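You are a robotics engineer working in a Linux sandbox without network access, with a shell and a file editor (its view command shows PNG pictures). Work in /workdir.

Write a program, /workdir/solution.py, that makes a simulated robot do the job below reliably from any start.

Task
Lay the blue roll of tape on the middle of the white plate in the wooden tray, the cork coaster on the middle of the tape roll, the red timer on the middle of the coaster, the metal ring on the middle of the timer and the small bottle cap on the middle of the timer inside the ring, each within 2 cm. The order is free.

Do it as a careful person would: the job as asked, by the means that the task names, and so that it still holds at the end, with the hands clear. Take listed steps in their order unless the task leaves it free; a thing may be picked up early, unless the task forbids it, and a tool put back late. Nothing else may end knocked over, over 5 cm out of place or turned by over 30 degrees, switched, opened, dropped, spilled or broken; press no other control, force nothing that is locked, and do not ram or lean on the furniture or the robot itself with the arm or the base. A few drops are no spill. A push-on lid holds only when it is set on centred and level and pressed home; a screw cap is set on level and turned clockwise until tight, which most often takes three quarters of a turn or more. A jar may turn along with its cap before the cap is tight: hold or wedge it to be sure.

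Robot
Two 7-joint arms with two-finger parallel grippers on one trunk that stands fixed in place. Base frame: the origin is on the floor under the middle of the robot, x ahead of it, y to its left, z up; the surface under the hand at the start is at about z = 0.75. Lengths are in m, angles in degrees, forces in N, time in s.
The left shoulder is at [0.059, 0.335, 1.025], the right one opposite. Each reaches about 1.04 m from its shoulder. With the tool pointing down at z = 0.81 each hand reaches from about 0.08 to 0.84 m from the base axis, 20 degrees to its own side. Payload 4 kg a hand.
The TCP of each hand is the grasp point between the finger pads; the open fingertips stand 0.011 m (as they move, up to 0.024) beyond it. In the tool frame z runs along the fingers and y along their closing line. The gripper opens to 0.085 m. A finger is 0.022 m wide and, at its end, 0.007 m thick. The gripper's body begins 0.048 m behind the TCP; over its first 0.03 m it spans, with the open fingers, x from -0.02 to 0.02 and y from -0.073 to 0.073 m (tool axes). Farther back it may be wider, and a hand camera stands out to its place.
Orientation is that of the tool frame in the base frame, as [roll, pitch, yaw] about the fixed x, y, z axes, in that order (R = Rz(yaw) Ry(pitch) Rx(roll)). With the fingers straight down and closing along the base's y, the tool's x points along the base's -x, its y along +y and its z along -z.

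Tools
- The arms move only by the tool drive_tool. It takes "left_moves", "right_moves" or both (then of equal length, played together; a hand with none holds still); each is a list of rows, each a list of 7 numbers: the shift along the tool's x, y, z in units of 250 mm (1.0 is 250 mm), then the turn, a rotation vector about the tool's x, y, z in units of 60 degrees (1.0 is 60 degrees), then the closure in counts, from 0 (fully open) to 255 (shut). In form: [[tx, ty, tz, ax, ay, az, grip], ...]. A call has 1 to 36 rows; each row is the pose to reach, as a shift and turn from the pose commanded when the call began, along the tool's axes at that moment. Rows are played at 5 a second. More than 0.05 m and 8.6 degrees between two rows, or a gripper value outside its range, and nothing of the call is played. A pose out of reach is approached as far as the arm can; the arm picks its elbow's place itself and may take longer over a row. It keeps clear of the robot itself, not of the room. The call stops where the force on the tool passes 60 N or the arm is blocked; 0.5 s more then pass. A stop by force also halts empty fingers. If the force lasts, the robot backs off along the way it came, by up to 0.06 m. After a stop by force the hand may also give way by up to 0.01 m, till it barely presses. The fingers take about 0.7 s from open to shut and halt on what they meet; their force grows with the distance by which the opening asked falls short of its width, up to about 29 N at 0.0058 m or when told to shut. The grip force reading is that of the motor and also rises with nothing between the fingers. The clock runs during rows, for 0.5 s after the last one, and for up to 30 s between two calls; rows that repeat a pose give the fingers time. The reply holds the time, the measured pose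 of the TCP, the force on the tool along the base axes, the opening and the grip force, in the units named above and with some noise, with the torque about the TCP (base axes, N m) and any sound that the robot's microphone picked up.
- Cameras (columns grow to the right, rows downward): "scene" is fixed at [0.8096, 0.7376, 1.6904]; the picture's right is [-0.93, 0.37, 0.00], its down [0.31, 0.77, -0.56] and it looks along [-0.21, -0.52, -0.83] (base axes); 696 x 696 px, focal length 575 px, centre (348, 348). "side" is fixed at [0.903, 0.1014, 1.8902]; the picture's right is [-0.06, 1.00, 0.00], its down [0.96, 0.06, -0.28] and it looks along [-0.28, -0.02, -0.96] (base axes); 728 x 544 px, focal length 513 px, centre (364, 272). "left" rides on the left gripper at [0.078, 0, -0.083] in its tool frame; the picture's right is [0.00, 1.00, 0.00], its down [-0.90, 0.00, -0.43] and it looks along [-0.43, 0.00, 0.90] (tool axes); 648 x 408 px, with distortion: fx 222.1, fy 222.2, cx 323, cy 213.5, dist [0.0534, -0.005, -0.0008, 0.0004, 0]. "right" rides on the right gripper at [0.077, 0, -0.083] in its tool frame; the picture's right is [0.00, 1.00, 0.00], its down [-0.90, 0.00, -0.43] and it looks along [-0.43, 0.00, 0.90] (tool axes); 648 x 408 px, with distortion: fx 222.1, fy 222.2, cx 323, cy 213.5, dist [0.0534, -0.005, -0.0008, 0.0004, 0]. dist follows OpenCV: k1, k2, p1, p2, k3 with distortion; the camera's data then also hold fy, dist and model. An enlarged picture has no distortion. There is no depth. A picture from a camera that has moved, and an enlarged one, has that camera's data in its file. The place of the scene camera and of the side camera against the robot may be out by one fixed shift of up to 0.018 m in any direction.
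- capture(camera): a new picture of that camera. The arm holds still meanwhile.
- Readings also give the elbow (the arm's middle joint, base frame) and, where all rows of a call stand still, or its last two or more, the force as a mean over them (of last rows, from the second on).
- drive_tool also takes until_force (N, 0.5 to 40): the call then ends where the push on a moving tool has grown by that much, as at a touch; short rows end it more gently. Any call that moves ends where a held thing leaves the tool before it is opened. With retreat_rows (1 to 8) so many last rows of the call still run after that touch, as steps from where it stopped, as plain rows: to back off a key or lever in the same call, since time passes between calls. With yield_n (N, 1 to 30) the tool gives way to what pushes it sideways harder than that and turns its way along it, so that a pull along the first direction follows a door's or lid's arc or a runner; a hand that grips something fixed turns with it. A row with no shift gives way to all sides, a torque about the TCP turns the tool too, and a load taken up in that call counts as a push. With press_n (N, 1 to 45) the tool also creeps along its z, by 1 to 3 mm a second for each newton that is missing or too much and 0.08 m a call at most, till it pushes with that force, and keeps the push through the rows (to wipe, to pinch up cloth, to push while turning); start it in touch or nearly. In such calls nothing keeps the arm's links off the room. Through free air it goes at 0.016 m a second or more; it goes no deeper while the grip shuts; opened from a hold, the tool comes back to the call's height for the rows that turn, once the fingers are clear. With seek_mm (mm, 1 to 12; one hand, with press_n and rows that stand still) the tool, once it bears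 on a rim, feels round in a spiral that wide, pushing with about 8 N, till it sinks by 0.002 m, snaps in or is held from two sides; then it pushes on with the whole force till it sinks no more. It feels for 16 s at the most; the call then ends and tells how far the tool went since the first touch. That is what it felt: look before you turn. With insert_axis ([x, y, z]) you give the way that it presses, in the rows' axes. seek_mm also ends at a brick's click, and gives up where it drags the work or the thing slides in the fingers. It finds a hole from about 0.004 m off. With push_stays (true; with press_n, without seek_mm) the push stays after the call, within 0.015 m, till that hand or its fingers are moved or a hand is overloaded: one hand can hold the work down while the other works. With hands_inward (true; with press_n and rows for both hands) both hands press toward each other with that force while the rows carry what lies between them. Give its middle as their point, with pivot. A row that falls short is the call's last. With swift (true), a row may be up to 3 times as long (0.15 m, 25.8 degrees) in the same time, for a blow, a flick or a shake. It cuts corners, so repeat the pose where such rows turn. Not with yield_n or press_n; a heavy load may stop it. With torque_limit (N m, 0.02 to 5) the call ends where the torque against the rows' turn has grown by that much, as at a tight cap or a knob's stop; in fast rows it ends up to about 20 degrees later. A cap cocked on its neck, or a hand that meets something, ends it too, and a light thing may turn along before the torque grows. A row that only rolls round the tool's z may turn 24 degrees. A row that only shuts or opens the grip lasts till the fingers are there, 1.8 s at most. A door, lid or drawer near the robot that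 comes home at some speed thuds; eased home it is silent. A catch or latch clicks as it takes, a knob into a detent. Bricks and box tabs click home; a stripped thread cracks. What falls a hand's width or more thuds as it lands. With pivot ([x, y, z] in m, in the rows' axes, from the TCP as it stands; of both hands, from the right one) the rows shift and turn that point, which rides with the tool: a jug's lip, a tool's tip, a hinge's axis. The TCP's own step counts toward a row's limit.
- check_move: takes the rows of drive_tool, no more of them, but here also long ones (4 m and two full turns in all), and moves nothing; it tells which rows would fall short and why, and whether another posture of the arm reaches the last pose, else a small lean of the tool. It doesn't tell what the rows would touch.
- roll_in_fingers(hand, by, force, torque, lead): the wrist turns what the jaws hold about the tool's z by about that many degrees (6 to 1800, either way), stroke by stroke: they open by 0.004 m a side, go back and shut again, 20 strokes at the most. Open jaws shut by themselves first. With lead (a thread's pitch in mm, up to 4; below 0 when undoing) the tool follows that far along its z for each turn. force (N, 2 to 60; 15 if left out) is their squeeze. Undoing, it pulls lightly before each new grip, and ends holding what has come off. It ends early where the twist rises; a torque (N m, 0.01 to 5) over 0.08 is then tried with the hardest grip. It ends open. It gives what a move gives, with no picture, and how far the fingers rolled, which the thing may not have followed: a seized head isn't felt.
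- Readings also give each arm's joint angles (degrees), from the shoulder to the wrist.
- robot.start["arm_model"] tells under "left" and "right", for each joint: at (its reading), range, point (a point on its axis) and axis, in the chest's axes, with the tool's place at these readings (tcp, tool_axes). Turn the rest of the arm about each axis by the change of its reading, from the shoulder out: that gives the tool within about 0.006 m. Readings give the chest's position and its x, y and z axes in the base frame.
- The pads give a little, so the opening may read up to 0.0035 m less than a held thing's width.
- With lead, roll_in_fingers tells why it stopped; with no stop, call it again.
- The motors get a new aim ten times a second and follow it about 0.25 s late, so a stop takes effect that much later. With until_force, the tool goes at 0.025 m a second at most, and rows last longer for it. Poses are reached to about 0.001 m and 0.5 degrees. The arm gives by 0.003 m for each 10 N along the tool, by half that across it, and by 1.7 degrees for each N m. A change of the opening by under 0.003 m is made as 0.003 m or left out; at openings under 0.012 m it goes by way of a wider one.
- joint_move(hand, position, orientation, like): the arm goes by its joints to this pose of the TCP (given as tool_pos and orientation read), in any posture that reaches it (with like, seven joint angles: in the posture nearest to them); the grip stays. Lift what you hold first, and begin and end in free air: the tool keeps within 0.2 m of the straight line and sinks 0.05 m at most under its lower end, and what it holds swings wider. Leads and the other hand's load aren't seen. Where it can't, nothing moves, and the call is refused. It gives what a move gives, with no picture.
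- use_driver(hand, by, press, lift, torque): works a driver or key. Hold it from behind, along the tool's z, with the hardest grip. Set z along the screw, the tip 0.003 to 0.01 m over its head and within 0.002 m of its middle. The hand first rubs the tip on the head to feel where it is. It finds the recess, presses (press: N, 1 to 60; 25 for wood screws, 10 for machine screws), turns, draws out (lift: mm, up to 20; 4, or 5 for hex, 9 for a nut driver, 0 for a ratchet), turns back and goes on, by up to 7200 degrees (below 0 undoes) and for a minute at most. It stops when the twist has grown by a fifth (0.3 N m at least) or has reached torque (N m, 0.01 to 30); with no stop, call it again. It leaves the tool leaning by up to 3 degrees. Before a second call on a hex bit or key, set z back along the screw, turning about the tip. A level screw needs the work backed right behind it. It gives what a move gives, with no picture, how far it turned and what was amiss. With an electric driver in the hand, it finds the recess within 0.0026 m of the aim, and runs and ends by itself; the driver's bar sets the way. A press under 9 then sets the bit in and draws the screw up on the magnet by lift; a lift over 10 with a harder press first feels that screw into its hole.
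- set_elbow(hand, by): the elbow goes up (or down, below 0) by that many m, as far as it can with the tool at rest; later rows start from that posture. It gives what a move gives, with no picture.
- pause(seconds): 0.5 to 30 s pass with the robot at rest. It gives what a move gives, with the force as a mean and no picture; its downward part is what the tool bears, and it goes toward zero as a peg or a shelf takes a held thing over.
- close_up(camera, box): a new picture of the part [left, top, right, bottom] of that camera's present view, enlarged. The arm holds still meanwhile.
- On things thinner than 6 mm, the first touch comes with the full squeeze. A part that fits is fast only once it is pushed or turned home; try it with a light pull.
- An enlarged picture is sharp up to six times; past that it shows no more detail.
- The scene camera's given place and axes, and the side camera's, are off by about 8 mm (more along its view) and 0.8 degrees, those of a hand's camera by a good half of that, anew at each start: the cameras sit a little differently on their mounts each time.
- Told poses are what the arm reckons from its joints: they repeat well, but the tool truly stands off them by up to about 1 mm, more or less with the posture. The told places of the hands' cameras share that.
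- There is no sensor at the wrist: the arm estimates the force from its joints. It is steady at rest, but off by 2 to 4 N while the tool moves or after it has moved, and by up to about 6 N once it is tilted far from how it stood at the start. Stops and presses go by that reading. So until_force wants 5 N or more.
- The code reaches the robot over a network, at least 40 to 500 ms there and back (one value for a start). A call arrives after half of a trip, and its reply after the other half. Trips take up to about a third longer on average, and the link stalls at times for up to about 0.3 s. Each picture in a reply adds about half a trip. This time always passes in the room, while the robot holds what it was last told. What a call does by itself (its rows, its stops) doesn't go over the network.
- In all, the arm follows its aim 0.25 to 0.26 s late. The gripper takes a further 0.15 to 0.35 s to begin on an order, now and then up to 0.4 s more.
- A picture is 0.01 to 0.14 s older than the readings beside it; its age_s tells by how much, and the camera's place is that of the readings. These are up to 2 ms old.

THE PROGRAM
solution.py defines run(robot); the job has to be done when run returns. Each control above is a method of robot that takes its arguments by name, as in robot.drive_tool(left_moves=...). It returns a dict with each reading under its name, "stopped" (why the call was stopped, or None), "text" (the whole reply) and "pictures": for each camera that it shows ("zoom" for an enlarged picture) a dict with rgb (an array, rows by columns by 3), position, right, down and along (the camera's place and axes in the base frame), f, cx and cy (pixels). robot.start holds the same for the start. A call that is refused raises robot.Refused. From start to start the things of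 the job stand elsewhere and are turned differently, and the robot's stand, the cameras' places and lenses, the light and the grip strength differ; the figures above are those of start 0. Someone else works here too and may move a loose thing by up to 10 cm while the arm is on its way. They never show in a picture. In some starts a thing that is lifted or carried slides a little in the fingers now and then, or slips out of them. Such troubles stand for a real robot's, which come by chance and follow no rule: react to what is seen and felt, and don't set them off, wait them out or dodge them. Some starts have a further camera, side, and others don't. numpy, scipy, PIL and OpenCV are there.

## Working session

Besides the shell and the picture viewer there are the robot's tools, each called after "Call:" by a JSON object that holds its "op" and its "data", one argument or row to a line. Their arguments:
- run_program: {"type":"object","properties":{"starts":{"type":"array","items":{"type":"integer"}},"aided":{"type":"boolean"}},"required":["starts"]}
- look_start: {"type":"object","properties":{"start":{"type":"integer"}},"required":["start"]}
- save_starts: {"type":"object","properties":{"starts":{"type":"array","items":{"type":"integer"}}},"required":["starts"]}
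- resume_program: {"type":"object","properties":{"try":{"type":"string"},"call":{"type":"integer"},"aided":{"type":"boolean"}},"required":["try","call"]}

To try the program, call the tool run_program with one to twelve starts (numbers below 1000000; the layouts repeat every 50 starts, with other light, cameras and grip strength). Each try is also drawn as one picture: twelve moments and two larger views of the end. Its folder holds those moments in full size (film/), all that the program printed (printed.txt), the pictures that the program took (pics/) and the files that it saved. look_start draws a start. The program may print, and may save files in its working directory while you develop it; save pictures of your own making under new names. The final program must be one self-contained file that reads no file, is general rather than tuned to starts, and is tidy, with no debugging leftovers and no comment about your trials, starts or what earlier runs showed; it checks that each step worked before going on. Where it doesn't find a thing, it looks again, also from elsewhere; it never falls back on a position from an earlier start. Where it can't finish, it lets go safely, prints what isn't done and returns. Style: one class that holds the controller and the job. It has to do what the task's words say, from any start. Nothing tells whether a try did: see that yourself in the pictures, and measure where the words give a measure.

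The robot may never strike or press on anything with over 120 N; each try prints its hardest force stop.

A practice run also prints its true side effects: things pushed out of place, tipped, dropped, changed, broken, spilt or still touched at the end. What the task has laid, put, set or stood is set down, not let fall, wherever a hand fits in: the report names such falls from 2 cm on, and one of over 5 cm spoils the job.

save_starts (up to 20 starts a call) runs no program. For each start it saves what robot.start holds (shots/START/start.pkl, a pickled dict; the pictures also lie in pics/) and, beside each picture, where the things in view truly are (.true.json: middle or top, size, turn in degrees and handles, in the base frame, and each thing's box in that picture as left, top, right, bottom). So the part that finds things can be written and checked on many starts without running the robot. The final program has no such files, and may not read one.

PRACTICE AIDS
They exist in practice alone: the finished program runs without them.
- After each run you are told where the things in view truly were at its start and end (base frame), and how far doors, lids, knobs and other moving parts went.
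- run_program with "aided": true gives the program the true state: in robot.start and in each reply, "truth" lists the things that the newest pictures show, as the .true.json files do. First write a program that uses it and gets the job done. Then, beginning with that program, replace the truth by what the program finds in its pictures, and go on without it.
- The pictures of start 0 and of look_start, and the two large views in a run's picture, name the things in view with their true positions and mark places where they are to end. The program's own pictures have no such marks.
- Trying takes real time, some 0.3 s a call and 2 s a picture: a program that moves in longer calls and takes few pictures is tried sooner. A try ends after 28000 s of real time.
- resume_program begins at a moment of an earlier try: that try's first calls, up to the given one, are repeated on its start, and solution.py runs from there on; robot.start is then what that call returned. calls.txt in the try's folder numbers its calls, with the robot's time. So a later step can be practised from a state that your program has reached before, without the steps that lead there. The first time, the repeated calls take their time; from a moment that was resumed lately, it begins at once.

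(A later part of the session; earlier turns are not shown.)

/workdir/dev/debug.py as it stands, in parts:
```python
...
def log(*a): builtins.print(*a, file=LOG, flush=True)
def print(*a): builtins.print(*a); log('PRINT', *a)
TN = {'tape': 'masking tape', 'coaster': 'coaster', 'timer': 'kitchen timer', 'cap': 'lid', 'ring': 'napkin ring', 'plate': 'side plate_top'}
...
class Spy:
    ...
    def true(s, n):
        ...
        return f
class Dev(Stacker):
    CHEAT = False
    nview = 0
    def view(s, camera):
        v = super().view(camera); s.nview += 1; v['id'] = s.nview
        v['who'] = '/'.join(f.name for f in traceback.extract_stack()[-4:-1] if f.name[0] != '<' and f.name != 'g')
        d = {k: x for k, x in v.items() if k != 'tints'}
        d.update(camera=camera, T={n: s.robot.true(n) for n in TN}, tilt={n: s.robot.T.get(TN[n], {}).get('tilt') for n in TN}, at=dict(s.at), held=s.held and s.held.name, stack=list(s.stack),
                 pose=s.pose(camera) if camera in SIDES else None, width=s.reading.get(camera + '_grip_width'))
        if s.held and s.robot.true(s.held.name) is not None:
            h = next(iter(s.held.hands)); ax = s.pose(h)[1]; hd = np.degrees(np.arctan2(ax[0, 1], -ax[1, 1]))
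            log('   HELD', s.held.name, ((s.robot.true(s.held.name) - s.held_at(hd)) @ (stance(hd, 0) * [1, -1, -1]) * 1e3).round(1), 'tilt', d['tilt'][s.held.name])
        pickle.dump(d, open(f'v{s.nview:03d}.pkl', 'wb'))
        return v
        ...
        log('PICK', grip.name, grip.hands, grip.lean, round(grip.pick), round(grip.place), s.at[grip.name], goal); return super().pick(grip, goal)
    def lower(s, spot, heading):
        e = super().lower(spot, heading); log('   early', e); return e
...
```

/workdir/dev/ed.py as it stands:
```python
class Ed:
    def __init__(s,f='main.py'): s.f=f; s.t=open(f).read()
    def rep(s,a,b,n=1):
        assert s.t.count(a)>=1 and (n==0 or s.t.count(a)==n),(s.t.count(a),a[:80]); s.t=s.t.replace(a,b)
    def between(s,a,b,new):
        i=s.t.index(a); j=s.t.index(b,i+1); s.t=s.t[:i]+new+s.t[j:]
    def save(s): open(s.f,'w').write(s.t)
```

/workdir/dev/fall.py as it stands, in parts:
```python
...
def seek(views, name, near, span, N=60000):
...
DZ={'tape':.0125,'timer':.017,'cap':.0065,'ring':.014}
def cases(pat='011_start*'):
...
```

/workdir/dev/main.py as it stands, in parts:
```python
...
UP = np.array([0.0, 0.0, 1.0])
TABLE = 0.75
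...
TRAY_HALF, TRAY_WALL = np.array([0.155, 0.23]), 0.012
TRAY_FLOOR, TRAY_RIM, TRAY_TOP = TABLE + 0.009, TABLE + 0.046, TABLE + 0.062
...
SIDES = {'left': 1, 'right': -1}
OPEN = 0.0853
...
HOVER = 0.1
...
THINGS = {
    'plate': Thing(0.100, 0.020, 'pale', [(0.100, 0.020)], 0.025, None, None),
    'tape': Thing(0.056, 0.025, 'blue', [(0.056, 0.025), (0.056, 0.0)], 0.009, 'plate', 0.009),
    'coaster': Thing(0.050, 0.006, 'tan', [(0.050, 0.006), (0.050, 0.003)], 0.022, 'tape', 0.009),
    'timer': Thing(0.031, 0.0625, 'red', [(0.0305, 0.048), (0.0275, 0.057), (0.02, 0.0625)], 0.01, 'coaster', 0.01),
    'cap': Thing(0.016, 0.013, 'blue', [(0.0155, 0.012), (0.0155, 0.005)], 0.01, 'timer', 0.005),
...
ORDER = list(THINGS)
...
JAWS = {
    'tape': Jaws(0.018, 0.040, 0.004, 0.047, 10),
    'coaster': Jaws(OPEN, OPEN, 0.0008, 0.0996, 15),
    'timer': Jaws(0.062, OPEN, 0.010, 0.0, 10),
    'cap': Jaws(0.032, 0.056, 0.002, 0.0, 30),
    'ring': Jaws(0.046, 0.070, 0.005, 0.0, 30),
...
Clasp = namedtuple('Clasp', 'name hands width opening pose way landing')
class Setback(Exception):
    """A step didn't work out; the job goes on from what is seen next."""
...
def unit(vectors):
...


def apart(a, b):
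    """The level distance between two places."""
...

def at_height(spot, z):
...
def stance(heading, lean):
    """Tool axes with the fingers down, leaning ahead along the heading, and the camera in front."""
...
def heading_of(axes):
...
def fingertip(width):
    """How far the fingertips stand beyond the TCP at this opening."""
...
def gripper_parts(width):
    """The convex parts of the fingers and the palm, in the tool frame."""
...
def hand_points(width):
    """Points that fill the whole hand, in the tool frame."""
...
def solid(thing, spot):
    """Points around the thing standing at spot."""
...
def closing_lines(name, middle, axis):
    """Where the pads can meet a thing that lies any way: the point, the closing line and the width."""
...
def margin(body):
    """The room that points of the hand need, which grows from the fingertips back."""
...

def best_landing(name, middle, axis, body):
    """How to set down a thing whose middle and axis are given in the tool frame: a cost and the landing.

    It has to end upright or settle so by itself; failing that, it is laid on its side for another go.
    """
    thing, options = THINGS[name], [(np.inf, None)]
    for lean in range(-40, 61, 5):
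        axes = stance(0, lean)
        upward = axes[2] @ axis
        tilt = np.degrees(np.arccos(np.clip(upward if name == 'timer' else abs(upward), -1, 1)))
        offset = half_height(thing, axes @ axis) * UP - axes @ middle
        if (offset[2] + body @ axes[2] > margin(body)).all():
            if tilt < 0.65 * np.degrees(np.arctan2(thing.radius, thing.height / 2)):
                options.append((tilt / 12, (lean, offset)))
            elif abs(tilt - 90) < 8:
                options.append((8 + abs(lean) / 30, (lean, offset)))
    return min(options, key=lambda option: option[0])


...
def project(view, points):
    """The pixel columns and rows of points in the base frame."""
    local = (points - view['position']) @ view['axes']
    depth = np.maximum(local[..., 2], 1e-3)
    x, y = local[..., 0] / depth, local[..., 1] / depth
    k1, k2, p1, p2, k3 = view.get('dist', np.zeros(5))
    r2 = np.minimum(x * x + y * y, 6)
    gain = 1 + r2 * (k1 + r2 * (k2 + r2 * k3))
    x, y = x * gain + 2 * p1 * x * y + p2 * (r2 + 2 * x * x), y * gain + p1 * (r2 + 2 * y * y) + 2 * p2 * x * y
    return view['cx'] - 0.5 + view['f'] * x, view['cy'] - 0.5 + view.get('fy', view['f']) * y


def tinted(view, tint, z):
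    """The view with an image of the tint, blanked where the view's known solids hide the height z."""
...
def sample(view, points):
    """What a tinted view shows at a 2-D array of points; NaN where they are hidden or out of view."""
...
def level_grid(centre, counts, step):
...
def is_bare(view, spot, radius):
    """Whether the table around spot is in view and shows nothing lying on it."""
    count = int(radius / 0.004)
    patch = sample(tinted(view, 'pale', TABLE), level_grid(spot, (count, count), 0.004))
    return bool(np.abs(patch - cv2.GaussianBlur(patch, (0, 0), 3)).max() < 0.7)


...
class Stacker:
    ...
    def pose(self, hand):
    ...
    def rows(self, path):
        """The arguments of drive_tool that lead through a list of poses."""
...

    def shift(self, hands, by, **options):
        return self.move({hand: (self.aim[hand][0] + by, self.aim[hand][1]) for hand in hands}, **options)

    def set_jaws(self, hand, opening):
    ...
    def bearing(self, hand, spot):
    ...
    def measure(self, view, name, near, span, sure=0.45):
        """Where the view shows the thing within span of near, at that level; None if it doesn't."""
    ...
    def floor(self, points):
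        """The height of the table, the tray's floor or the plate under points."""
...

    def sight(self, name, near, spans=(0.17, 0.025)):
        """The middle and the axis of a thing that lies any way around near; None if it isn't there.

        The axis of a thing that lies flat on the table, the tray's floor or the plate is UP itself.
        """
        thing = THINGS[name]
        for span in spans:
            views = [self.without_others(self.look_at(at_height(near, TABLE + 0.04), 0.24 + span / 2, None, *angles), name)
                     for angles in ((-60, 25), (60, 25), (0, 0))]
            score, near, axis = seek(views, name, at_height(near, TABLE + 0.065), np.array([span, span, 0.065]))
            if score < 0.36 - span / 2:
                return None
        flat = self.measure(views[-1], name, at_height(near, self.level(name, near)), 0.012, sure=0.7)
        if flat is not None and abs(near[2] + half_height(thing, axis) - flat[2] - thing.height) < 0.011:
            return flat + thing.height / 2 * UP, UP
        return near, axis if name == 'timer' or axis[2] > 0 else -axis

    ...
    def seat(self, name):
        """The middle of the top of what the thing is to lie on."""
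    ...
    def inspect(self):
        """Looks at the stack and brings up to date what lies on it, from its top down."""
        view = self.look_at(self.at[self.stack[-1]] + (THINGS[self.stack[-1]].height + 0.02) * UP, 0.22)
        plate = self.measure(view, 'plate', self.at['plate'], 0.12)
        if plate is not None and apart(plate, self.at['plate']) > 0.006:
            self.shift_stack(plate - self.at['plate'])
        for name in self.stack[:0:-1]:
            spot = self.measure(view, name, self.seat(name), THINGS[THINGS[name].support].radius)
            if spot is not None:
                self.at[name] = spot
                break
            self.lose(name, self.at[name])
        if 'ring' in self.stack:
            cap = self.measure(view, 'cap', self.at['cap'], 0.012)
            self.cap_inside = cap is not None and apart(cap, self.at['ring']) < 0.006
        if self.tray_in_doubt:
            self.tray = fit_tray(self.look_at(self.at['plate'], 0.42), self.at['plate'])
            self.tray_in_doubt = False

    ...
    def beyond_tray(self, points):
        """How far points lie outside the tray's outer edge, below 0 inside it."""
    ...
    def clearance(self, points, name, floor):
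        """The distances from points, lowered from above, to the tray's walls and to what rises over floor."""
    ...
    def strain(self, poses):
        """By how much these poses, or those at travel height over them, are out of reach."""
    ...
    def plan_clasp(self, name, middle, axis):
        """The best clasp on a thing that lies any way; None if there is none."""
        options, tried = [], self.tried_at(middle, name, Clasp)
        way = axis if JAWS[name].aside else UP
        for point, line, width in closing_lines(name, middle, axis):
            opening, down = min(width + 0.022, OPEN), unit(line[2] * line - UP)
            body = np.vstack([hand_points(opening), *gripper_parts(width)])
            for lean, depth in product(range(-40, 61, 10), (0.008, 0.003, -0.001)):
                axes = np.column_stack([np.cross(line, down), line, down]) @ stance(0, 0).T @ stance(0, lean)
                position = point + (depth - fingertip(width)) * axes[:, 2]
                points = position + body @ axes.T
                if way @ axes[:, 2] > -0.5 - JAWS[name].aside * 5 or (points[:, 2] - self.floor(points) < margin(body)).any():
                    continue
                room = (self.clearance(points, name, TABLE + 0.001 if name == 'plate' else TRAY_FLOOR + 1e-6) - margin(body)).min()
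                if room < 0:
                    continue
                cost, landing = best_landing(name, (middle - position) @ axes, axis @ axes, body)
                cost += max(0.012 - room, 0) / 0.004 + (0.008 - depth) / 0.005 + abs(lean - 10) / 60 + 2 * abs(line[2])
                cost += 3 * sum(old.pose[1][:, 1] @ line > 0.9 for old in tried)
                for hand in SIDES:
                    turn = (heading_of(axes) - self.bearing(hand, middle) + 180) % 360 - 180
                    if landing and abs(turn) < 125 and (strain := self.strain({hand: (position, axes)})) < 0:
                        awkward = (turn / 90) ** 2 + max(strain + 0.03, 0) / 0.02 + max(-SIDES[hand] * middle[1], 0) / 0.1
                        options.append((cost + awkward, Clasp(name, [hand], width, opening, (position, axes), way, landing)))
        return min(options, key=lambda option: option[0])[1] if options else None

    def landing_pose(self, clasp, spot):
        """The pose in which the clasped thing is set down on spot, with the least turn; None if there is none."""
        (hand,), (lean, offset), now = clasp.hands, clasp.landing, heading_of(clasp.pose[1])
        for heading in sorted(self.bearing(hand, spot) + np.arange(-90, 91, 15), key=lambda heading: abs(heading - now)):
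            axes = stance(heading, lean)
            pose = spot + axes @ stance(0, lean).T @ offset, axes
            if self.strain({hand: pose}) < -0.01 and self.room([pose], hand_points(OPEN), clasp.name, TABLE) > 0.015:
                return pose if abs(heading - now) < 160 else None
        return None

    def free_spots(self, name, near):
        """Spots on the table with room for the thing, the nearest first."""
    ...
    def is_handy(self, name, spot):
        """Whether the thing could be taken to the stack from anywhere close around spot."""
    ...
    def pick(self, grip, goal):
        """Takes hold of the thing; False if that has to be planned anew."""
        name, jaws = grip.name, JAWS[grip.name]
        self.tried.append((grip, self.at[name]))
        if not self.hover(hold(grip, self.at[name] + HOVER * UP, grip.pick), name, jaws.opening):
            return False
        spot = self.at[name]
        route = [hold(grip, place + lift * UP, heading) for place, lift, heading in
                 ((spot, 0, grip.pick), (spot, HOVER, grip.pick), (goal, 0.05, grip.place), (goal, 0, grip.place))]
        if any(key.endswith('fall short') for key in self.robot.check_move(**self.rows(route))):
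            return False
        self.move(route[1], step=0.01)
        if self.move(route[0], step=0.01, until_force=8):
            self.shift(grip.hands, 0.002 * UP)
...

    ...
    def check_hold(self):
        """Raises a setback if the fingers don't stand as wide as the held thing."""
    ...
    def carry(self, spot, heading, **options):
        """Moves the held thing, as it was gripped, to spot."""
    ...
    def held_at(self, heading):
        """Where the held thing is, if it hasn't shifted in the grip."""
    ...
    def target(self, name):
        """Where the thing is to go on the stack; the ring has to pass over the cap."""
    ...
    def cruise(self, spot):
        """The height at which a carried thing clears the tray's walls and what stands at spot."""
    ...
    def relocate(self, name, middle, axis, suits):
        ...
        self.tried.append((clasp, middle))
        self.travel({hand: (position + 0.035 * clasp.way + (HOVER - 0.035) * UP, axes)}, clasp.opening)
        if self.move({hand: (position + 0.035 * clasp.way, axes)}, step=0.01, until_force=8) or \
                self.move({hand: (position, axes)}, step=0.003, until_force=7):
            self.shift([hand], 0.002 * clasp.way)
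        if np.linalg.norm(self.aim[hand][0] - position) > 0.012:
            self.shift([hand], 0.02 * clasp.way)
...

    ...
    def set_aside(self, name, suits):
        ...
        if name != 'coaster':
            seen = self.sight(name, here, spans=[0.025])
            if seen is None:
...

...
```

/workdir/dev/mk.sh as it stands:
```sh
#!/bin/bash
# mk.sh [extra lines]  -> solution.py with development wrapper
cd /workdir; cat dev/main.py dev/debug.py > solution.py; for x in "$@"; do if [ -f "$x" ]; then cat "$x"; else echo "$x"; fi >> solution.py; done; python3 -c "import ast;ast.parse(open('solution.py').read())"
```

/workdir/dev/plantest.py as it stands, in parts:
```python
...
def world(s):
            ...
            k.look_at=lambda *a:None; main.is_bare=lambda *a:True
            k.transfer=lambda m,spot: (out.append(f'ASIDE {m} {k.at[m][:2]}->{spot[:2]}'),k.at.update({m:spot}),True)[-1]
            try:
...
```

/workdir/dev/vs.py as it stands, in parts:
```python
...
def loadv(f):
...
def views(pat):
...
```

```bash
cd /workdir/dev; python3 - <<'E'
from ed import Ed
e=Ed()
e.rep('''        way = axis if JAWS[name].aside else UP
''','''        way, steep = (axis, 0.75) if JAWS[name].aside else (UP, 0.45)
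        level = self.level(name, middle)
''')
e.rep("if way @ axes[:, 2] > -0.5 - JAWS[name].aside * 5 or (points","if -way @ axes[:, 2] < steep or (points")
e.rep("self.clearance(points, name, TABLE + 0.001 if name == 'plate' else TRAY_FLOOR + 1e-6)","self.clearance(points, name, level)")
e.rep('''        for name in self.stack[:0:-1]:
''','''        for name in ORDER[len(self.stack):][:1]:
            elsewhere = name in self.at and apart(self.at[name], self.seat(name)) > 0.03
            if not elsewhere and (spot := self.measure(view, name, self.seat(name), 0.02, sure=0.7)) is not None:
                self.at[name] = spot
                self.stack.append(name)
        for name in self.stack[:0:-1]:
''')
e.save()
e=Ed('plantest.py')
e.rep("""k.transfer=lambda m,spot: (out.append(f'ASIDE {m} {k.at[m][:2]}->{spot[:2]}'),k.at.update({m:spot}),True)[-1]""","""k.sight=lambda m,p,spans:(p+UP*THINGS[m].height/2,UP); k.travel=lambda *a:1/0""")
e.save()
E
cat > f3.py <<'E'
from vs import *
from fall import cases,DZ
import time,re
rng=np.random.default_rng(1)
for r,n,sel in cases():
    T=sel[0]['T'][n]+UP*DZ[n]; out=[]
    H=lambda v:dict(v,hidden=v['hidden']+[solid(THINGS[o],p) for o,p in v['at'].items() if o not in (n,'plate')])
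    use=[H(v) for v in [sel[1]]+sel[3:][:1]+sel[4:][-1:]]; far=[H(sel[0])]+use[1:]
    t0=time.time()
    for k in range(2):
        sc,c,a=seek(far,n,at_height(T+rng.uniform(-.08,.08,3),.815),np.array([.17,.17,.065])); out.append('%.2f %2.0f'%(sc,1e3*np.linalg.norm(c-a*.014*(n=='timer')-T)))
    t1=time.time()
    sc,c,a=seek(use,n,at_height(c,.815),np.array([.025,.025,.065]))
    print(r,n,*out,'| sc %.2f'%sc,'err',(c-a*.014*(n=='timer')-T)*1e3,'tilt %.0f'%np.degrees(np.arccos(a[2])),sel[0]['tilt'][n],'%.1fs'%((t1-t0)/2),flush=True)
E
python3 f3.py > f3.out &
cat > p2.py <<'E'
from plantest import *
rng=np.random.default_rng(int(sys.argv[1]) if len(sys.argv)>1 else 0)
def ax(tilt,az): t,a=np.radians([tilt,az]); return np.array([np.sin(t)*np.cos(a),np.sin(t)*np.sin(a),np.cos(t)])
R_=[(2,'timer',[.677,-.202,.781],ax(90,-90)),(2,'tape',[.656,.271,.801],ax(35,-90)),(3,'timer',[.661,-.378,.781],ax(90,-90)),(3,'cap',[.762,.103,.7655],UP),
(4,'ring',[.554,.049,.773],ax(90,0)),(4,'timer',[.648,-.131,.79],ax(90,90)),(4,'tape',[.591,.242,.792],ax(37,110)),(5,'ring',[.592,.178,.82],ax(18,180)),(5,'cap',[.705,.173,.8185],UP),
(5,'timer',[.426,-.2,.781],ax(90,180)),(5,'tape',[.527,.174,.794],ax(38,160)),(7,'timer',[.645,-.173,.79],ax(90,94)),(7,'tape',[.585,.201,.791],ax(34,90)),
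(4,'ring',[.552,.049,.773],ax(90,90)),(4,'timer',[.619,-.1,.79],ax(90,90)),(4,'timer',[.5,-.3,.781],-UP),(4,'cap',[.605,.2,.7655],UP),(4,'cap',[.657,.0,.774],UP),(4,'cap',[.56,.0,.766],ax(90,0)),(4,'ring',[.65,.0,.784],ax(15,0)),(4,'ring',[.61,.0,.782],ax(90,90)),(4,'tape',[.55,.0,.806],ax(85,180)),(4,'tape',[.63,.0,.79],ax(12,0))]
for s,n,c,a in R_:
    k=world(s); c=np.array(c)
    for m in ORDER[1:ORDER.index(n)]: k.at[m]=k.target(m); k.stack.append(m)
    del k.at[n]; t0=time.time(); cl=k.plan_clasp(n,c,a); t1=time.time()
    if cl is None: print(s,n,c,'NONE'); continue
    for spot in k.free_spots(n,c):
        L=k.landing_pose(cl,spot)
        if L and k.is_handy(n,spot): break
    else: print(s,n,'no landing'); continue
    A=cl.pose[1]; aw=L[1]@A.T@a
    print(s,n,c,cl.hands,'w',cl.width,'head %.0f lean %.0f roll %.0f'%(heading_of(A),np.degrees(np.arctan2(A[2,0],-A[2,2])),np.degrees(np.arcsin(A[2,1]))),'->',spot[:2],'head %.0f lean %d tilt %.0f'%(heading_of(L[1]),cl.landing[0],np.degrees(np.arccos(np.clip(aw[2],-1,1)))),'%.0f %.0fs'%(t1-t0,time.time()-t1),flush=True)
E
python3 p2.py; wait; cat f3.out
```

```text
2 timer [ 0.677 -0.202  0.781] ['right'] w 0.062 head 90 lean 50 roll -0 -> [ 0.63 -0.24] head -66 lean -40 tilt 0 0 0s
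2 tape [0.656 0.271 0.801] ['left'] w 0.018 head -90 lean 0 roll 0 -> [0.66 0.42] head -67 lean 40 tilt 5 1 1s
3 timer [ 0.661 -0.378  0.781] ['right'] w 0.062 head -90 lean -30 roll 0 -> [ 0.66 -0.42] head 7 lean 60 tilt 0 0 0s
3 cap [0.762 0.103 0.765] NONE
4 ring [0.554 0.049 0.773] ['left'] w 0.046 head -0 lean 50 roll 0 -> [0.51 0.06] head -122 lean -40 tilt 180 0 0s
4 timer [ 0.648 -0.131  0.79 ] ['right'] w 0.062 head 90 lean -10 roll -0 -> [ 0.48 -0.12] head 87 lean 60 tilt 20 0 0s
4 tape [0.591 0.242 0.792] ['left'] w 0.018 head -50 lean 10 roll 15 -> [0.6  0.33] head -46 lean -25 tilt 1 1 1s
5 ring [0.592 0.178 0.82 ] ['left'] w 0.046 head -0 lean 10 roll -0 -> [0.6  0.27] head 8 lean -10 tilt 2 1 0s
5 cap [0.705 0.173 0.819] ['left'] w 0.032 head -0 lean 10 roll 0 -> [0.69 0.24] head -69 lean 0 tilt 10 1 0s
5 timer [ 0.426 -0.2    0.781] ['left'] w 0.062 head -0 lean 50 roll -0 -> [ 0.42 -0.21] head -146 lean -40 tilt 0 0 0s
5 tape [0.527 0.174 0.794] ['left'] w 0.018 head -4 lean 10 roll 12 -> [0.42 0.18] head 7 lean -25 tilt 1 1 1s
7 timer [ 0.645 -0.173  0.79 ] ['right'] w 0.062 head 94 lean -30 roll 4 -> [ 0.48 -0.18] head 80 lean 60 tilt 0 0 0s
7 tape [0.585 0.201 0.791] ['left'] w 0.018 head -64 lean 10 roll 16 -> [0.6 0.3] head -64 lean -20 tilt 0 1 1s
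4 ring [0.552 0.049 0.773] ['left'] w 0.028 head -0 lean 10 roll -0 -> [0.51 0.06] head -2 lean 0 tilt 90 0 0s
4 timer [ 0.619 -0.1    0.79 ] ['right'] w 0.0625 head -0 lean 10 roll -0 -> [ 0.48 -0.09] head 0 lean 0 tilt 90 0 0s
4 timer [ 0.5   -0.3    0.781] ['right'] w 0.062 head -45 lean 60 roll -0 -> [ 0.51 -0.3 ] head -41 lean -25 tilt 95 1 0s
4 cap [0.605 0.2   0.765] NONE
4 cap [0.657 0.    0.774] NONE
4 cap [0.56  0.    0.766] ['left'] w 0.032 head -0 lean 50 roll 0 -> [0.51 0.  ] head -112 lean -35 tilt 175 0 0s
4 ring [0.65  0.    0.784] ['left'] w 0.046 head -0 lean 10 roll 0 -> [0.51 0.  ] head -7 lean 25 tilt 0 0 0s
4 ring [0.61  0.    0.782] ['left'] w 0.028 head -0 lean 10 roll -0 -> [0.51 0.  ] head -7 lean 0 tilt 90 0 0s
4 tape [0.55  0.    0.806] ['left'] w 0.018 head -0 lean 50 roll -0 -> [0.45 0.  ] head -71 lean -40 tilt 5 0 1s
4 tape [0.63 0.   0.79] ['left'] w 0.018 head -0 lean 10 roll 0 -> [0.45 0.  ] head 4 lean 20 tilt 2 1 1s
10 cap 0.62  2 0.62  2 | sc 0.60 err [ 1.6  1.  -0.3] tilt 179 0 3.8s
2 ring 0.42  2 0.42  2 | sc 0.44 err [-0.2 -0.1 -0.5] tilt 0 180 4.6s
2 cap 0.55  4 0.56  4 | sc 0.52 err [ 0.9 -0.7 -4.5] tilt 166 180 3.7s
2 timer 0.32  3 0.32  2 | sc 0.32 err [-0.9 -1.5 -0.1] tilt 93 90 5.6s
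2 tape 0.59  0 0.60  1 | sc 0.58 err [-0.1  0.2  0.3] tilt 35 35 7.4s
3 ring 0.46  3 0.46  3 | sc 0.47 err [ 0.8 -1.7 -1.7] tilt 176 180 3.9s
3 cap 0.48  2 0.47  7 | sc 0.43 err [ 1.4  2.5 -8.2] tilt 24 180 2.8s
3 timer 0.45  7 0.45  1 | sc 0.43 err [ 0.6 -6.7 -3. ] tilt 81 90 5.4s
4 ring 0.39  3 0.39  3 | sc 0.41 err [-0.8  1.8 -0.7] tilt 86 90 4.5s
4 cap 0.57  1 0.58  2 | sc 0.56 err [0.2 0.9 1.5] tilt 173 180 3.7s
4 timer 0.53  3 0.54  3 | sc 0.51 err [-0.4  2.5  1.2] tilt 91 90 5.3s
4 tape 0.55  3 0.55  3 | sc 0.54 err [0.2 1.8 1.7] tilt 144 37 6.6s
5 ring 0.39  2 0.41  2 | sc 0.43 err [ 0.1 -0.5  0.3] tilt 19 18 3.6s
5 cap 0.69  1 0.69  1 | sc 0.69 err [-0.1  0.2  0.3] tilt 176 0 2.7s
5 timer 0.49  3 0.49  3 | sc 0.48 err [-2.6  0.5  1.3] tilt 92 90 4.9s
5 tape 0.59  1 0.59  1 | sc 0.60 err [-0.5 -0.1  1.1] tilt 37 38 6.5s
7 ring 0.40  2 0.39  2 | sc 0.44 err [ 0.9  0.5 -0.4] tilt 1 180 3.5s
7 cap 0.48  3 0.48  4 | sc 0.49 err [ 1.8 -0.4 -2.4] tilt 174 180 2.9s
7 timer 0.50  2 0.50  2 | sc 0.49 err [-0.2  2.6 -0.2] tilt 91 90 4.6s
7 tape 0.52  1 0.52  1 | sc 0.52 err [0.3 0.5 0.8] tilt 33 34 6.1s
```

```bash
cd /workdir/dev; python3 - <<'E'
from ed import Ed
e=Ed()
e.rep('''            if tilt < 0.65 * np.degrees(np.arctan2(thing.radius, thing.height / 2)):
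                options.append((tilt / 12, (lean, offset)))
            elif abs(tilt - 90) < 8:
                options.append((8 + abs(lean) / 30, (lean, offset)))
''','''            if tilt < safe or abs(tilt - 90) < 8:
                options.append(((3 * (tilt / safe) ** 1.5 if tilt < safe else 9) + lean_cost(lean), (lean, offset)))
''')
e.rep('''    thing, options = THINGS[name], [(np.inf, None)]
''','''    thing, options = THINGS[name], [(np.inf, None)]
    safe = 0.65 * np.degrees(np.arctan2(thing.radius, thing.height / 2))
''')
e.rep('''def best_landing(''','''def lean_cost(lean):
    return ((lean - 13) / 42) ** 4


def best_landing(''')
e.between('''        for point, line, width in closing_lines(''','''    def landing_pose(''','''        for (point, line, width), play in product(closing_lines(name, middle, axis), (0.022, 0.01)):
            opening, down = min(width + play, OPEN), unit(line[2] * line - UP)
            body = np.vstack([hand_points(opening), *gripper_parts(width)])
            for lean, depth in product(range(-40, 61, 10), (0.008, 0.003, -0.001)):
                axes = np.column_stack([np.cross(line, down), line, down]) @ stance(0, 0).T @ stance(0, lean)
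                position = point + (depth - fingertip(width)) * axes[:, 2]
                points = position + body @ axes.T
                if -way @ axes[:, 2] < steep or (points[:, 2] - self.floor(points) < margin(body)).any():
                    continue
                if (room := (self.clearance(points, name, level) - margin(body)).min()) < 0:
                    continue
                cost, landing = best_landing(name, (middle - position) @ axes, axis @ axes, body)
                cost += lean_cost(lean) + 2 * abs(line[2]) + (max(0.012 - room, 0) - depth - play) / 0.005
                for hand in SIDES if landing else ():
                    turn = (heading_of(axes) - self.bearing(hand, middle) + 180) % 360 - 180
                    if abs(turn) < 125 and (strain := self.strain({hand: (position, axes)})) < 0:
                        alike = sum(hand in old.hands and old.pose[1][:, 1] @ line > 0.9 for old in tried)
                        awkward = (turn / 90) ** 2 + max(strain + 0.03, 0) / 0.02 + max(-SIDES[hand] * middle[1], 0) / 0.1
                        options.append((cost + awkward + 3 * alike,
                                        Clasp(name, [hand], width, opening, (position, axes), way, landing)))
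        return min(options, key=lambda option: option[0])[1] if options else None

''')
e.rep('''            score, near, axis = seek(views, name, at_height(near, TABLE + 0.065), np.array([span, span, 0.065]))
''','''            rise = min(span, 0.065)
            near = at_height(near, np.clip(near[2], TABLE + rise, TABLE + 0.13 - rise))
            score, near, axis = seek(views, name, near, np.array([span, span, rise]))
''')
e.rep("spans=(0.17, 0.025)","spans=(0.17, 0.02)")
e.rep("self.sight(name, here, spans=[0.025])","self.sight(name, here + THINGS[name].height / 2 * UP, spans=[0.02])")
e.rep('''        if any(key.endswith('fall short') for key in self.robot.check_move(**self.rows(route))):
            return False
''','''        if not self.can_follow(route):
            return False
''')
e.rep('''    def shift(self, hands''','''    def can_follow(self, route):
        return not any(key.endswith('fall short') for key in self.robot.check_move(**self.rows(route)))

    def shift(self, hands''')
e.rep('''clasp.opening)
        if self.move''','''clasp.opening)
        if not self.can_follow([{hand: (p + lift * UP, frame)} for (p, frame), lift in
                                ((clasp.pose, 0), (clasp.pose, HOVER), (landing, HOVER), (landing, 0))]):
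            raise Setback(f'the arm cannot follow the way planned for the {name}')
        if self.move''')
e.save()
e=Ed('p2.py'); e.rep("[.657,.0,.774]","[.657,.0,.779]"); e.rep("(4,'cap',[.605","(2,'cap',[.762,.254,.7655],UP),(7,'cap',[.75,.135,.7655],UP),(4,'cap',[.605"); e.save()
E
python3 p2.py > p2.out & python3 - <<'E'
from vs import *
import collections
v=loadv('../runs/011_start2/v037.pkl'); print({k:x*1e3 for k,x in v['at'].items()})
# is_bare on table spots under downward views
vals=[];ims=[]
for v in views('010_start*'):
    if v['pose'] is None or 'look_at' not in v['who'] or 'calib' in v['who'] or v['id']>45: continue
    p=at_height(v['position'],TABLE)
    for d in ([0.08,0,0],[0,.08,0],[0,-.08,0]):
        q=p+d; T=v['T']
        if not(.36<q[0]<.8 and abs(q[1])<.55) or (np.abs(q-T['plate'])[:2]<TRAY_HALF+.1).all(): continue
        near=min(apart(q,t)-THINGS[n].radius for n,t in T.items() if t is not None)
        patch=sample(tinted(v,'pale',TABLE),level_grid(q,(10,10),.004)); m=np.abs(patch-cv2.GaussianBlur(patch,(0,0),3)).max()
        vals.append((near,m))
vals=np.array(vals); np.set_printoptions(precision=2)
print('clear',np.sort(vals[vals[:,0]>.075,1])[::3]); print('taken',np.sort(vals[vals[:,0]<.02,1]))
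E
wait; cat p2.out | cut -c1-150
```

```text
{'plate': array([728.7,  83.5, 759. ]), 'tape': array([537.1, 585.1, 750. ]), 'coaster': array([ 460.3, -177.2,  750. ])}
clear [0.11 0.14 0.16 0.17 0.19 0.2  0.21 0.23 0.24 0.28 1.55 2.01]
taken [0.66 0.68 0.72 0.88 1.41 1.42 1.44 1.55 1.62 1.64 1.65 1.69 1.7  1.7  2.57]
2 timer [ 0.677 -0.202  0.781] ['right'] w 0.062 head 90 lean 50 roll -0 -> [ 0.66 -0.24] head -66 lean -30 tilt 10 1 0s
2 tape [0.656 0.271 0.801] ['left'] w 0.018 head -90 lean 0 roll 0 -> [0.66 0.42] head -67 lean 30 tilt 5 2 0s
3 timer [ 0.661 -0.378  0.781] ['right'] w 0.062 head -90 lean -30 roll 0 -> [ 0.66 -0.42] head 7 lean 50 tilt 10 1 0s
3 cap [0.762 0.103 0.765] NONE
4 ring [0.554 0.049 0.773] ['left'] w 0.046 head -0 lean 50 roll 0 -> [0.51 0.06] head -2 lean -25 tilt 165 0 0s
4 timer [ 0.648 -0.131  0.79 ] ['right'] w 0.062 head 90 lean -20 roll -0 -> [ 0.48 -0.12] head 87 lean 55 tilt 15 1 0s
4 tape [0.591 0.242 0.792] ['left'] w 0.018 head -50 lean 30 roll 15 -> [0.6  0.33] head -46 lean -5 tilt 1 1 0s
5 ring [0.592 0.178 0.82 ] ['left'] w 0.046 head -0 lean 20 roll -0 -> [0.6  0.27] head -7 lean 0 tilt 2 2 0s
5 cap [0.705 0.173 0.819] ['left'] w 0.032 head -0 lean 10 roll 0 -> [0.69 0.24] head -69 lean 0 tilt 10 1 0s
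5 timer [ 0.426 -0.2    0.781] ['left'] w 0.062 head -0 lean 50 roll -0 -> [ 0.42 -0.21] head -146 lean -30 tilt 10 1 0s
5 tape [0.527 0.174 0.794] ['left'] w 0.018 head -4 lean 30 roll 12 -> [0.42 0.18] head -8 lean -5 tilt 1 2 1s
7 timer [ 0.645 -0.173  0.79 ] ['right'] w 0.062 head 94 lean -20 roll 4 -> [ 0.48 -0.18] head 95 lean 55 tilt 15 1 0s
7 tape [0.585 0.201 0.791] ['left'] w 0.018 head -77 lean 30 roll 8 -> [0.6 0.3] head -79 lean 0 tilt 3 2 1s
4 ring [0.552 0.049 0.773] ['left'] w 0.028 head -0 lean 10 roll -0 -> [0.51 0.06] head -2 lean 15 tilt 90 0 0s
4 timer [ 0.619 -0.1    0.79 ] ['right'] w 0.0625 head -0 lean 10 roll -0 -> [ 0.48 -0.09] head 0 lean 15 tilt 90 0 0s
4 timer [ 0.5   -0.3    0.781] ['right'] w 0.062 head 0 lean -30 roll 0 -> [ 0.51 -0.3 ] head -41 lean 55 tilt 95 2 0s
2 cap [0.762 0.254 0.765] ['left'] w 0.032 head 45 lean 20 roll 0 -> [0.75 0.39] head -25 lean 20 tilt 0 1 0s
7 cap [0.75  0.135 0.765] ['left'] w 0.032 head 45 lean 30 roll 0 -> [0.75 0.24] head -38 lean 30 tilt 0 1 0s
4 cap [0.605 0.2   0.765] NONE
4 cap [0.657 0.    0.779] ['left'] w 0.032 head -0 lean 20 roll 0 -> [0.51 0.  ] head -7 lean 20 tilt 0 0 0s
4 cap [0.56  0.    0.766] ['left'] w 0.032 head -0 lean 50 roll 0 -> [0.51 0.  ] head -7 lean -15 tilt 155 0 0s
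4 ring [0.65  0.    0.784] ['left'] w 0.046 head -0 lean 10 roll 0 -> [0.51 0.  ] head -7 lean 25 tilt 0 1 0s
4 ring [0.61  0.    0.782] ['left'] w 0.028 head -0 lean 10 roll -0 -> [0.51 0.  ] head -7 lean 15 tilt 90 0 0s
4 tape [0.55  0.    0.806] ['left'] w 0.018 head -0 lean 50 roll -0 -> [0.45 0.  ] head 4 lean -20 tilt 15 0 1s
4 tape [0.63 0.   0.79] ['left'] w 0.018 head -0 lean 10 roll 0 -> [0.45 0.  ] head 4 lean 20 tilt 2 2 1s
```

```bash
cd /workdir/dev; python3 - <<'E'
from vs import *
from fall import cases
for r,n,sel in cases('011_start2'):
    if n!='timer': continue
    for v in sel:
        for o in ('tape','coaster'):
            P=solid(THINGS[o],v['at'][o]); u,w=project(v,P); d=((P-v['position'])@v['axes'])[:,2]
            t=tinted(dict(v,hidden=[P]),'red',TABLE)['image']; print(v['id'],o,'%.3f'%np.isnan(t).mean(),'%.0f %.0f'%(u.min(),u.max()),'%.2f %.2f'%(d.min(),d.max()))
E
```

```text
36 tape 0.000 -239 -121 0.37 0.41
36 coaster 0.008 267 320 0.43 0.45
37 tape 0.000 -150 -33 0.33 0.38
37 coaster 0.018 363 445 0.29 0.31
38 tape 0.000 -780 -398 0.13 0.17
38 coaster 0.021 128 217 0.27 0.30
39 tape 1.000 -26820 19473 -0.04 0.03
39 coaster 0.053 432 570 0.18 0.23
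40 tape 0.000 137 198 0.51 0.59
40 coaster 0.029 70 183 0.22 0.27
```

```bash
cd /workdir/dev; python3 - <<'E'
from ed import Ed
e=Ed()
e.rep('''    """The pixel columns and rows of points in the base frame."""''','''    """The pixel columns and rows of points in the base frame; those beside or behind the camera fall off the picture."""''')
e.rep("depth = np.maximum(local[..., 2], 1e-3)","depth = np.maximum(local[..., 2], 0.4 * np.sqrt(local[..., 0] ** 2 + local[..., 1] ** 2) + 1e-6)")
e.rep("r2 = np.minimum(x * x + y * y, 6)","r2 = x * x + y * y")
e.rep(".max() < 0.7)",".max() < 0.5)")
e.save()
e=Ed('debug.py')
e.rep("if s.held and s.robot.true(s.held.name) is not None:","if isinstance(s.held, Grip) and s.robot.true(s.held.name) is not None:")
e.rep("    def lower(s,","""    def sight(s, name, near, spans=(0.17, 0.02)):
        r = super().sight(name, near, spans); t = s.robot.true(name)
        if t is not None: t = t - UP * DZ[name]
        log('SIGHT', name, near, '->', r, 'true', t, s.robot.T.get(TN[name], {}).get('tilt'), 'err', None if r is None or t is None else (1e3 * (r[0] - r[1] * .014 * (name == 'timer') - t)).round(1)); return r
    def plan_clasp(s, name, middle, axis):
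        c = super().plan_clasp(name, middle, axis)
        if c: A = c.pose[1]; log('CLASP', name, c.hands, c.width, c.opening, 'head %.0f lean %.0f roll %.0f' % (heading_of(A), np.degrees(np.arctan2(A[2,0], -A[2,2])), np.degrees(np.arcsin(A[2,1]))), c.pose[0], 'land', c.landing)
        else: log('CLASP none', name, middle, axis)
        return c
    DROP = {}
    def bring(s, spot, heading, from_heading):
        name = s.held.name; here = s.held_at(from_heading)
        if s.DROP.get(name) and apart(here, spot) > .1:
            kind = s.DROP[name].pop(0); rng = np.random.default_rng(s.robot.n + int(here[0] * 1e4))
            a, b = at_height(here, s.cruise(here)), at_height(spot, s.cruise(spot))
            line = np.linspace(a, at_height(s.at['plate'], b[2]), 400); R = THINGS[name].radius
            if kind == 'wall': k = np.argmin(np.abs(s.beyond_tray(line) + .006 - rng.uniform(-.9, .9) * R))
            elif kind == 'in': k = np.argmin(np.abs(apart(line, s.at['plate']) - rng.uniform(.03, .12)))
            s.carry(a, from_heading, step=.02); hd = from_heading + (heading - from_heading) * k / 400
            if kind == 'in': line[k, 2] = b[2]
            s.carry(line[k], hd, step=.025)
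            h = next(iter(s.held.hands)); s.set_jaws(h, JAWS[name].opening); s.shift([h], .03 * UP); s.set_jaws(h, .006)
            log('FORCED', name, kind, line[k]); s.check_hold()
        super().bring(spot, heading, from_heading)
    def lower(s,""")
e.rep("class Dev(","""_seek, _bare = seek, is_bare
def seek(*a): r = _seek(*a); log('     seek %.2f' % r[0], r[1], r[2]); return r
def is_bare(*a): r = _bare(*a); log('     bare', r, a[1]); return r
class Dev(""")
e.save()
E
./mk.sh "Dev.DROP={'tape':['wall'],'timer':['wall'],'cap':['wall'],'ring':['wall']}"
```

```text
(no output)
```

Call:
{"op": "run_program", "data": {
  "starts": [4,5,11,12],
  "aided": true
}}

```text
start 4: the program ran to its end; ended at 310 s after 149 calls; force stops 0; side effects: masking tape was let fall 5 cm into its place; picture: runs/012_start4/film.png
truly, at the start (base frame, m): masking tape middle [0.537, 0.323, 0.762], turned 114.0 degrees; side plate top [0.731, 0.0, 0.765], turned -90.0 degrees; coaster middle [0.473, -0.293, 0.753], turned 71.0 degrees; kitchen timer middle [0.513, -0.426, 0.767], turned -87.0 degrees; coaster top [0.473, -0.293, 0.756], turned 71.0 degrees; napkin ring middle [0.423, 0.151, 0.764], turned -35.0 degrees; dial middle [0.513, -0.426, 0.798], turned to 0.0 degrees (shut 0.0, open 355.0); lid middle [0.771, 0.35, 0.756], turned -90.0 degrees; side plate middle [0.731, 0.0, 0.769], turned -90.0 degrees; wooden tray middle [0.731, 0.0, 0.781], turned -90.0 degrees
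truly, at the end (base frame, m): masking tape middle [0.589, 0.248, 0.792], turned 100.0 degrees; side plate top [0.731, 0.0, 0.765], turned -90.0 degrees; coaster middle [0.473, -0.293, 0.753], turned 71.0 degrees; kitchen timer middle [0.513, -0.426, 0.767], turned -87.0 degrees; coaster top [0.473, -0.293, 0.756], turned 71.0 degrees; napkin ring middle [0.423, 0.151, 0.764], turned -35.0 degrees; dial middle [0.513, -0.426, 0.798], turned to 0.0 degrees (shut 0.0, open 355.0); lid middle [0.771, 0.35, 0.756], turned -90.0 degrees
truly, parts that move: dial turns from 0 (shut) to 355 (open) degrees: 0 at the start, 0 to 0 on the way, 0 at the end
Setback: the tape is not in the fingers
Setback: a pose was out of reach
Setback: a pose was out of reach
Setback: a pose was out of reach
Setback: a pose was out of reach
Setback: a pose was out of reach
Setback: a pose was out of reach
Setback: a pose was out of reach
Setback: a pose was out of reach
Not done: tape, coaster, timer, cap, ring

start 5: the program ran to its end; ended at 1002 s after 486 calls; force stops 0; side effects: napkin ring was dropped, not set down; picture: runs/012_start5/film.png
truly, at the start (base frame, m): masking tape middle [0.362, 0.332, 0.762], turned 99.0 degrees; side plate top [0.68, -0.047, 0.765], turned -90.0 degrees; coaster middle [0.399, 0.023, 0.753], turned -136.0 degrees; kitchen timer middle [0.386, -0.266, 0.767], turned -94.0 degrees; coaster top [0.399, 0.023, 0.756], turned -136.0 degrees; napkin ring middle [0.534, 0.365, 0.764], turned -46.0 degrees; dial middle [0.386, -0.266, 0.798], turned to 0.0 degrees (shut 0.0, open 355.0); lid middle [0.72, 0.303, 0.756], turned -90.0 degrees; side plate middle [0.68, -0.047, 0.769], turned -90.0 degrees; wooden tray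 middle [0.68, -0.047, 0.781], turned -90.0 degrees; marker pen middle [0.767, -0.453, 0.759], turned -110.0 degrees
truly, at the end (base frame, m): masking tape middle [0.678, -0.047, 0.778], turned 82.0 degrees; side plate top [0.68, -0.047, 0.765], turned -90.0 degrees; coaster middle [0.679, -0.048, 0.793], turned -142.0 degrees; kitchen timer middle [0.678, -0.049, 0.813], turned -52.0 degrees; coaster top [0.679, -0.048, 0.796], turned -142.0 degrees; napkin ring middle [0.914, 0.263, 0.772], turned 178.0 degrees; dial middle [0.678, -0.049, 0.844], turned to 0.4 degrees (shut 0.0, open 355.0); lid middle [0.678, -0.048, 0.865], turned 44.0 degrees
truly, parts that move: dial turns from 0 (shut) to 355 (open) degrees: 0 at the start, 0 to 0.4 on the way, 0.4 at the end; box end flap turns from 0 (shut) to 90 (open) degrees: 0 at the start, 0 to 2.4 on the way, 2.4 at the end; rear dust flap turns from 0 (shut) to 120 (open) degrees: 1.5 at the start, 1.5 to 1.8 on the way, 1.8 at the end; tuck tab turns from 0 (shut) to 80 (open) degrees: 3.1 at the start, 1.5 to 3.1 on the way, 1.5 at the end
Setback: the tape is not in the fingers
Setback: the timer is not in the fingers
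Setback: the cap is not in the fingers
Setback: the ring is not in the fingers
Setback: the ring is not in the fingers
Setback: the ring is not in the fingers
Setback: the ring is not in the fingers
Setback: a pose was out of reach
While letting go: a pose was out of reach
Setback: the ring is not in the fingers
Not done: ring

start 11: the program ran to its end; ended at 591 s after 276 calls; force stops 0; side effects: none; picture: runs/012_start11/film.png
truly, at the start (base frame, m): masking tape middle [0.51, 0.547, 0.762], turned -158.0 degrees; side plate top [0.73, 0.108, 0.765], turned -90.0 degrees; coaster middle [0.467, -0.147, 0.753], turned -150.0 degrees; kitchen timer middle [0.626, -0.284, 0.767], turned 114.0 degrees; coaster top [0.467, -0.147, 0.756], turned -150.0 degrees; napkin ring middle [0.535, 0.354, 0.764], turned -6.0 degrees; dial middle [0.626, -0.284, 0.798], turned to 0.0 degrees (shut 0.0, open 355.0); lid middle [0.77, 0.458, 0.756], turned -90.0 degrees; side plate middle [0.73, 0.108, 0.769], turned -90.0 degrees; wooden tray middle [0.73, 0.108, 0.781], turned -90.0 degrees
truly, at the end (base frame, m): masking tape middle [0.729, 0.109, 0.778], turned 143.0 degrees; side plate top [0.73, 0.108, 0.765], turned -90.0 degrees; coaster middle [0.729, 0.109, 0.793], turned -151.0 degrees; kitchen timer middle [0.728, 0.109, 0.813], turned 115.0 degrees; coaster top [0.729, 0.109, 0.796], turned -151.0 degrees; napkin ring middle [0.535, 0.354, 0.764], turned -6.0 degrees; dial middle [0.728, 0.109, 0.844], turned to 0.0 degrees (shut 0.0, open 355.0); lid middle [0.755, 0.329, 0.818], turned -100.0 degrees
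truly, parts that move: dial turns from 0 (shut) to 355 (open) degrees: 0 at the start, 0 to 0.1 on the way, 0 at the end; box end flap turns from 0 (shut) to 90 (open) degrees: 0 at the start, 0 to 0 on the way, 0 at the end
Setback: the tape is not in the fingers
Setback: the timer is not in the fingers
Setback: the cap is not in the fingers
Setback: a pose was out of reach
Setback: a pose was out of reach
Setback: a pose was out of reach
Setback: a pose was out of reach
Setback: a pose was out of reach
Setback: a pose was out of reach
Not done: cap, ring

start 12: the program ran to its end; ended at 702 s after 368 calls; force stops 0; side effects: none; picture: runs/012_start12/film.png
truly, at the start (base frame, m): masking tape middle [0.393, 0.235, 0.762], turned -90.0 degrees; side plate top [0.73, -0.173, 0.765], turned -90.0 degrees; coaster middle [0.424, -0.165, 0.753], turned -14.0 degrees; kitchen timer middle [0.506, -0.436, 0.767], turned -178.0 degrees; coaster top [0.424, -0.165, 0.756], turned -14.0 degrees; napkin ring middle [0.506, -0.017, 0.764], turned 115.0 degrees; dial middle [0.506, -0.436, 0.798], turned to 0.0 degrees (shut 0.0, open 355.0); lid middle [0.77, 0.177, 0.756], turned -90.0 degrees; marker pen middle [0.817, -0.503, 0.759], turned -110.0 degrees; side plate middle [0.73, -0.173, 0.769], turned -90.0 degrees; wooden tray middle [0.73, -0.173, 0.781], turned -90.0 degrees; marker cap middle [0.866, -0.519, 0.758], turned -110.0 degrees
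truly, at the end (base frame, m): masking tape middle [0.731, -0.173, 0.778], turned -109.0 degrees; side plate top [0.73, -0.173, 0.765], turned -90.0 degrees; coaster middle [0.731, -0.173, 0.793], turned -50.0 degrees; kitchen timer middle [0.491, -0.202, 0.767], turned -171.0 degrees; coaster top [0.731, -0.173, 0.796], turned -50.0 degrees; napkin ring middle [0.506, -0.017, 0.764], turned 115.0 degrees; dial middle [0.491, -0.202, 0.798], turned to 0.5 degrees (shut 0.0, open 355.0); lid middle [0.77, 0.177, 0.756], turned -90.0 degrees
truly, parts that move: dial turns from 0 (shut) to 355 (open) degrees: 0 at the start, 0 to 0.8 on the way, 0.5 at the end; box end flap turns from 0 (shut) to 90 (open) degrees: 0 at the start, 0 to 0 on the way, 0 at the end
Setback: the tape is not in the fingers
Setback: the timer is not in the fingers
Setback: the timer is not in the fingers
Setback: a pose was out of reach
Setback: a pose was out of reach
Setback: a pose was out of reach
Setback: a pose was out of reach
Setback: a pose was out of reach
Setback: a pose was out of reach
Not done: timer, cap, ring
```

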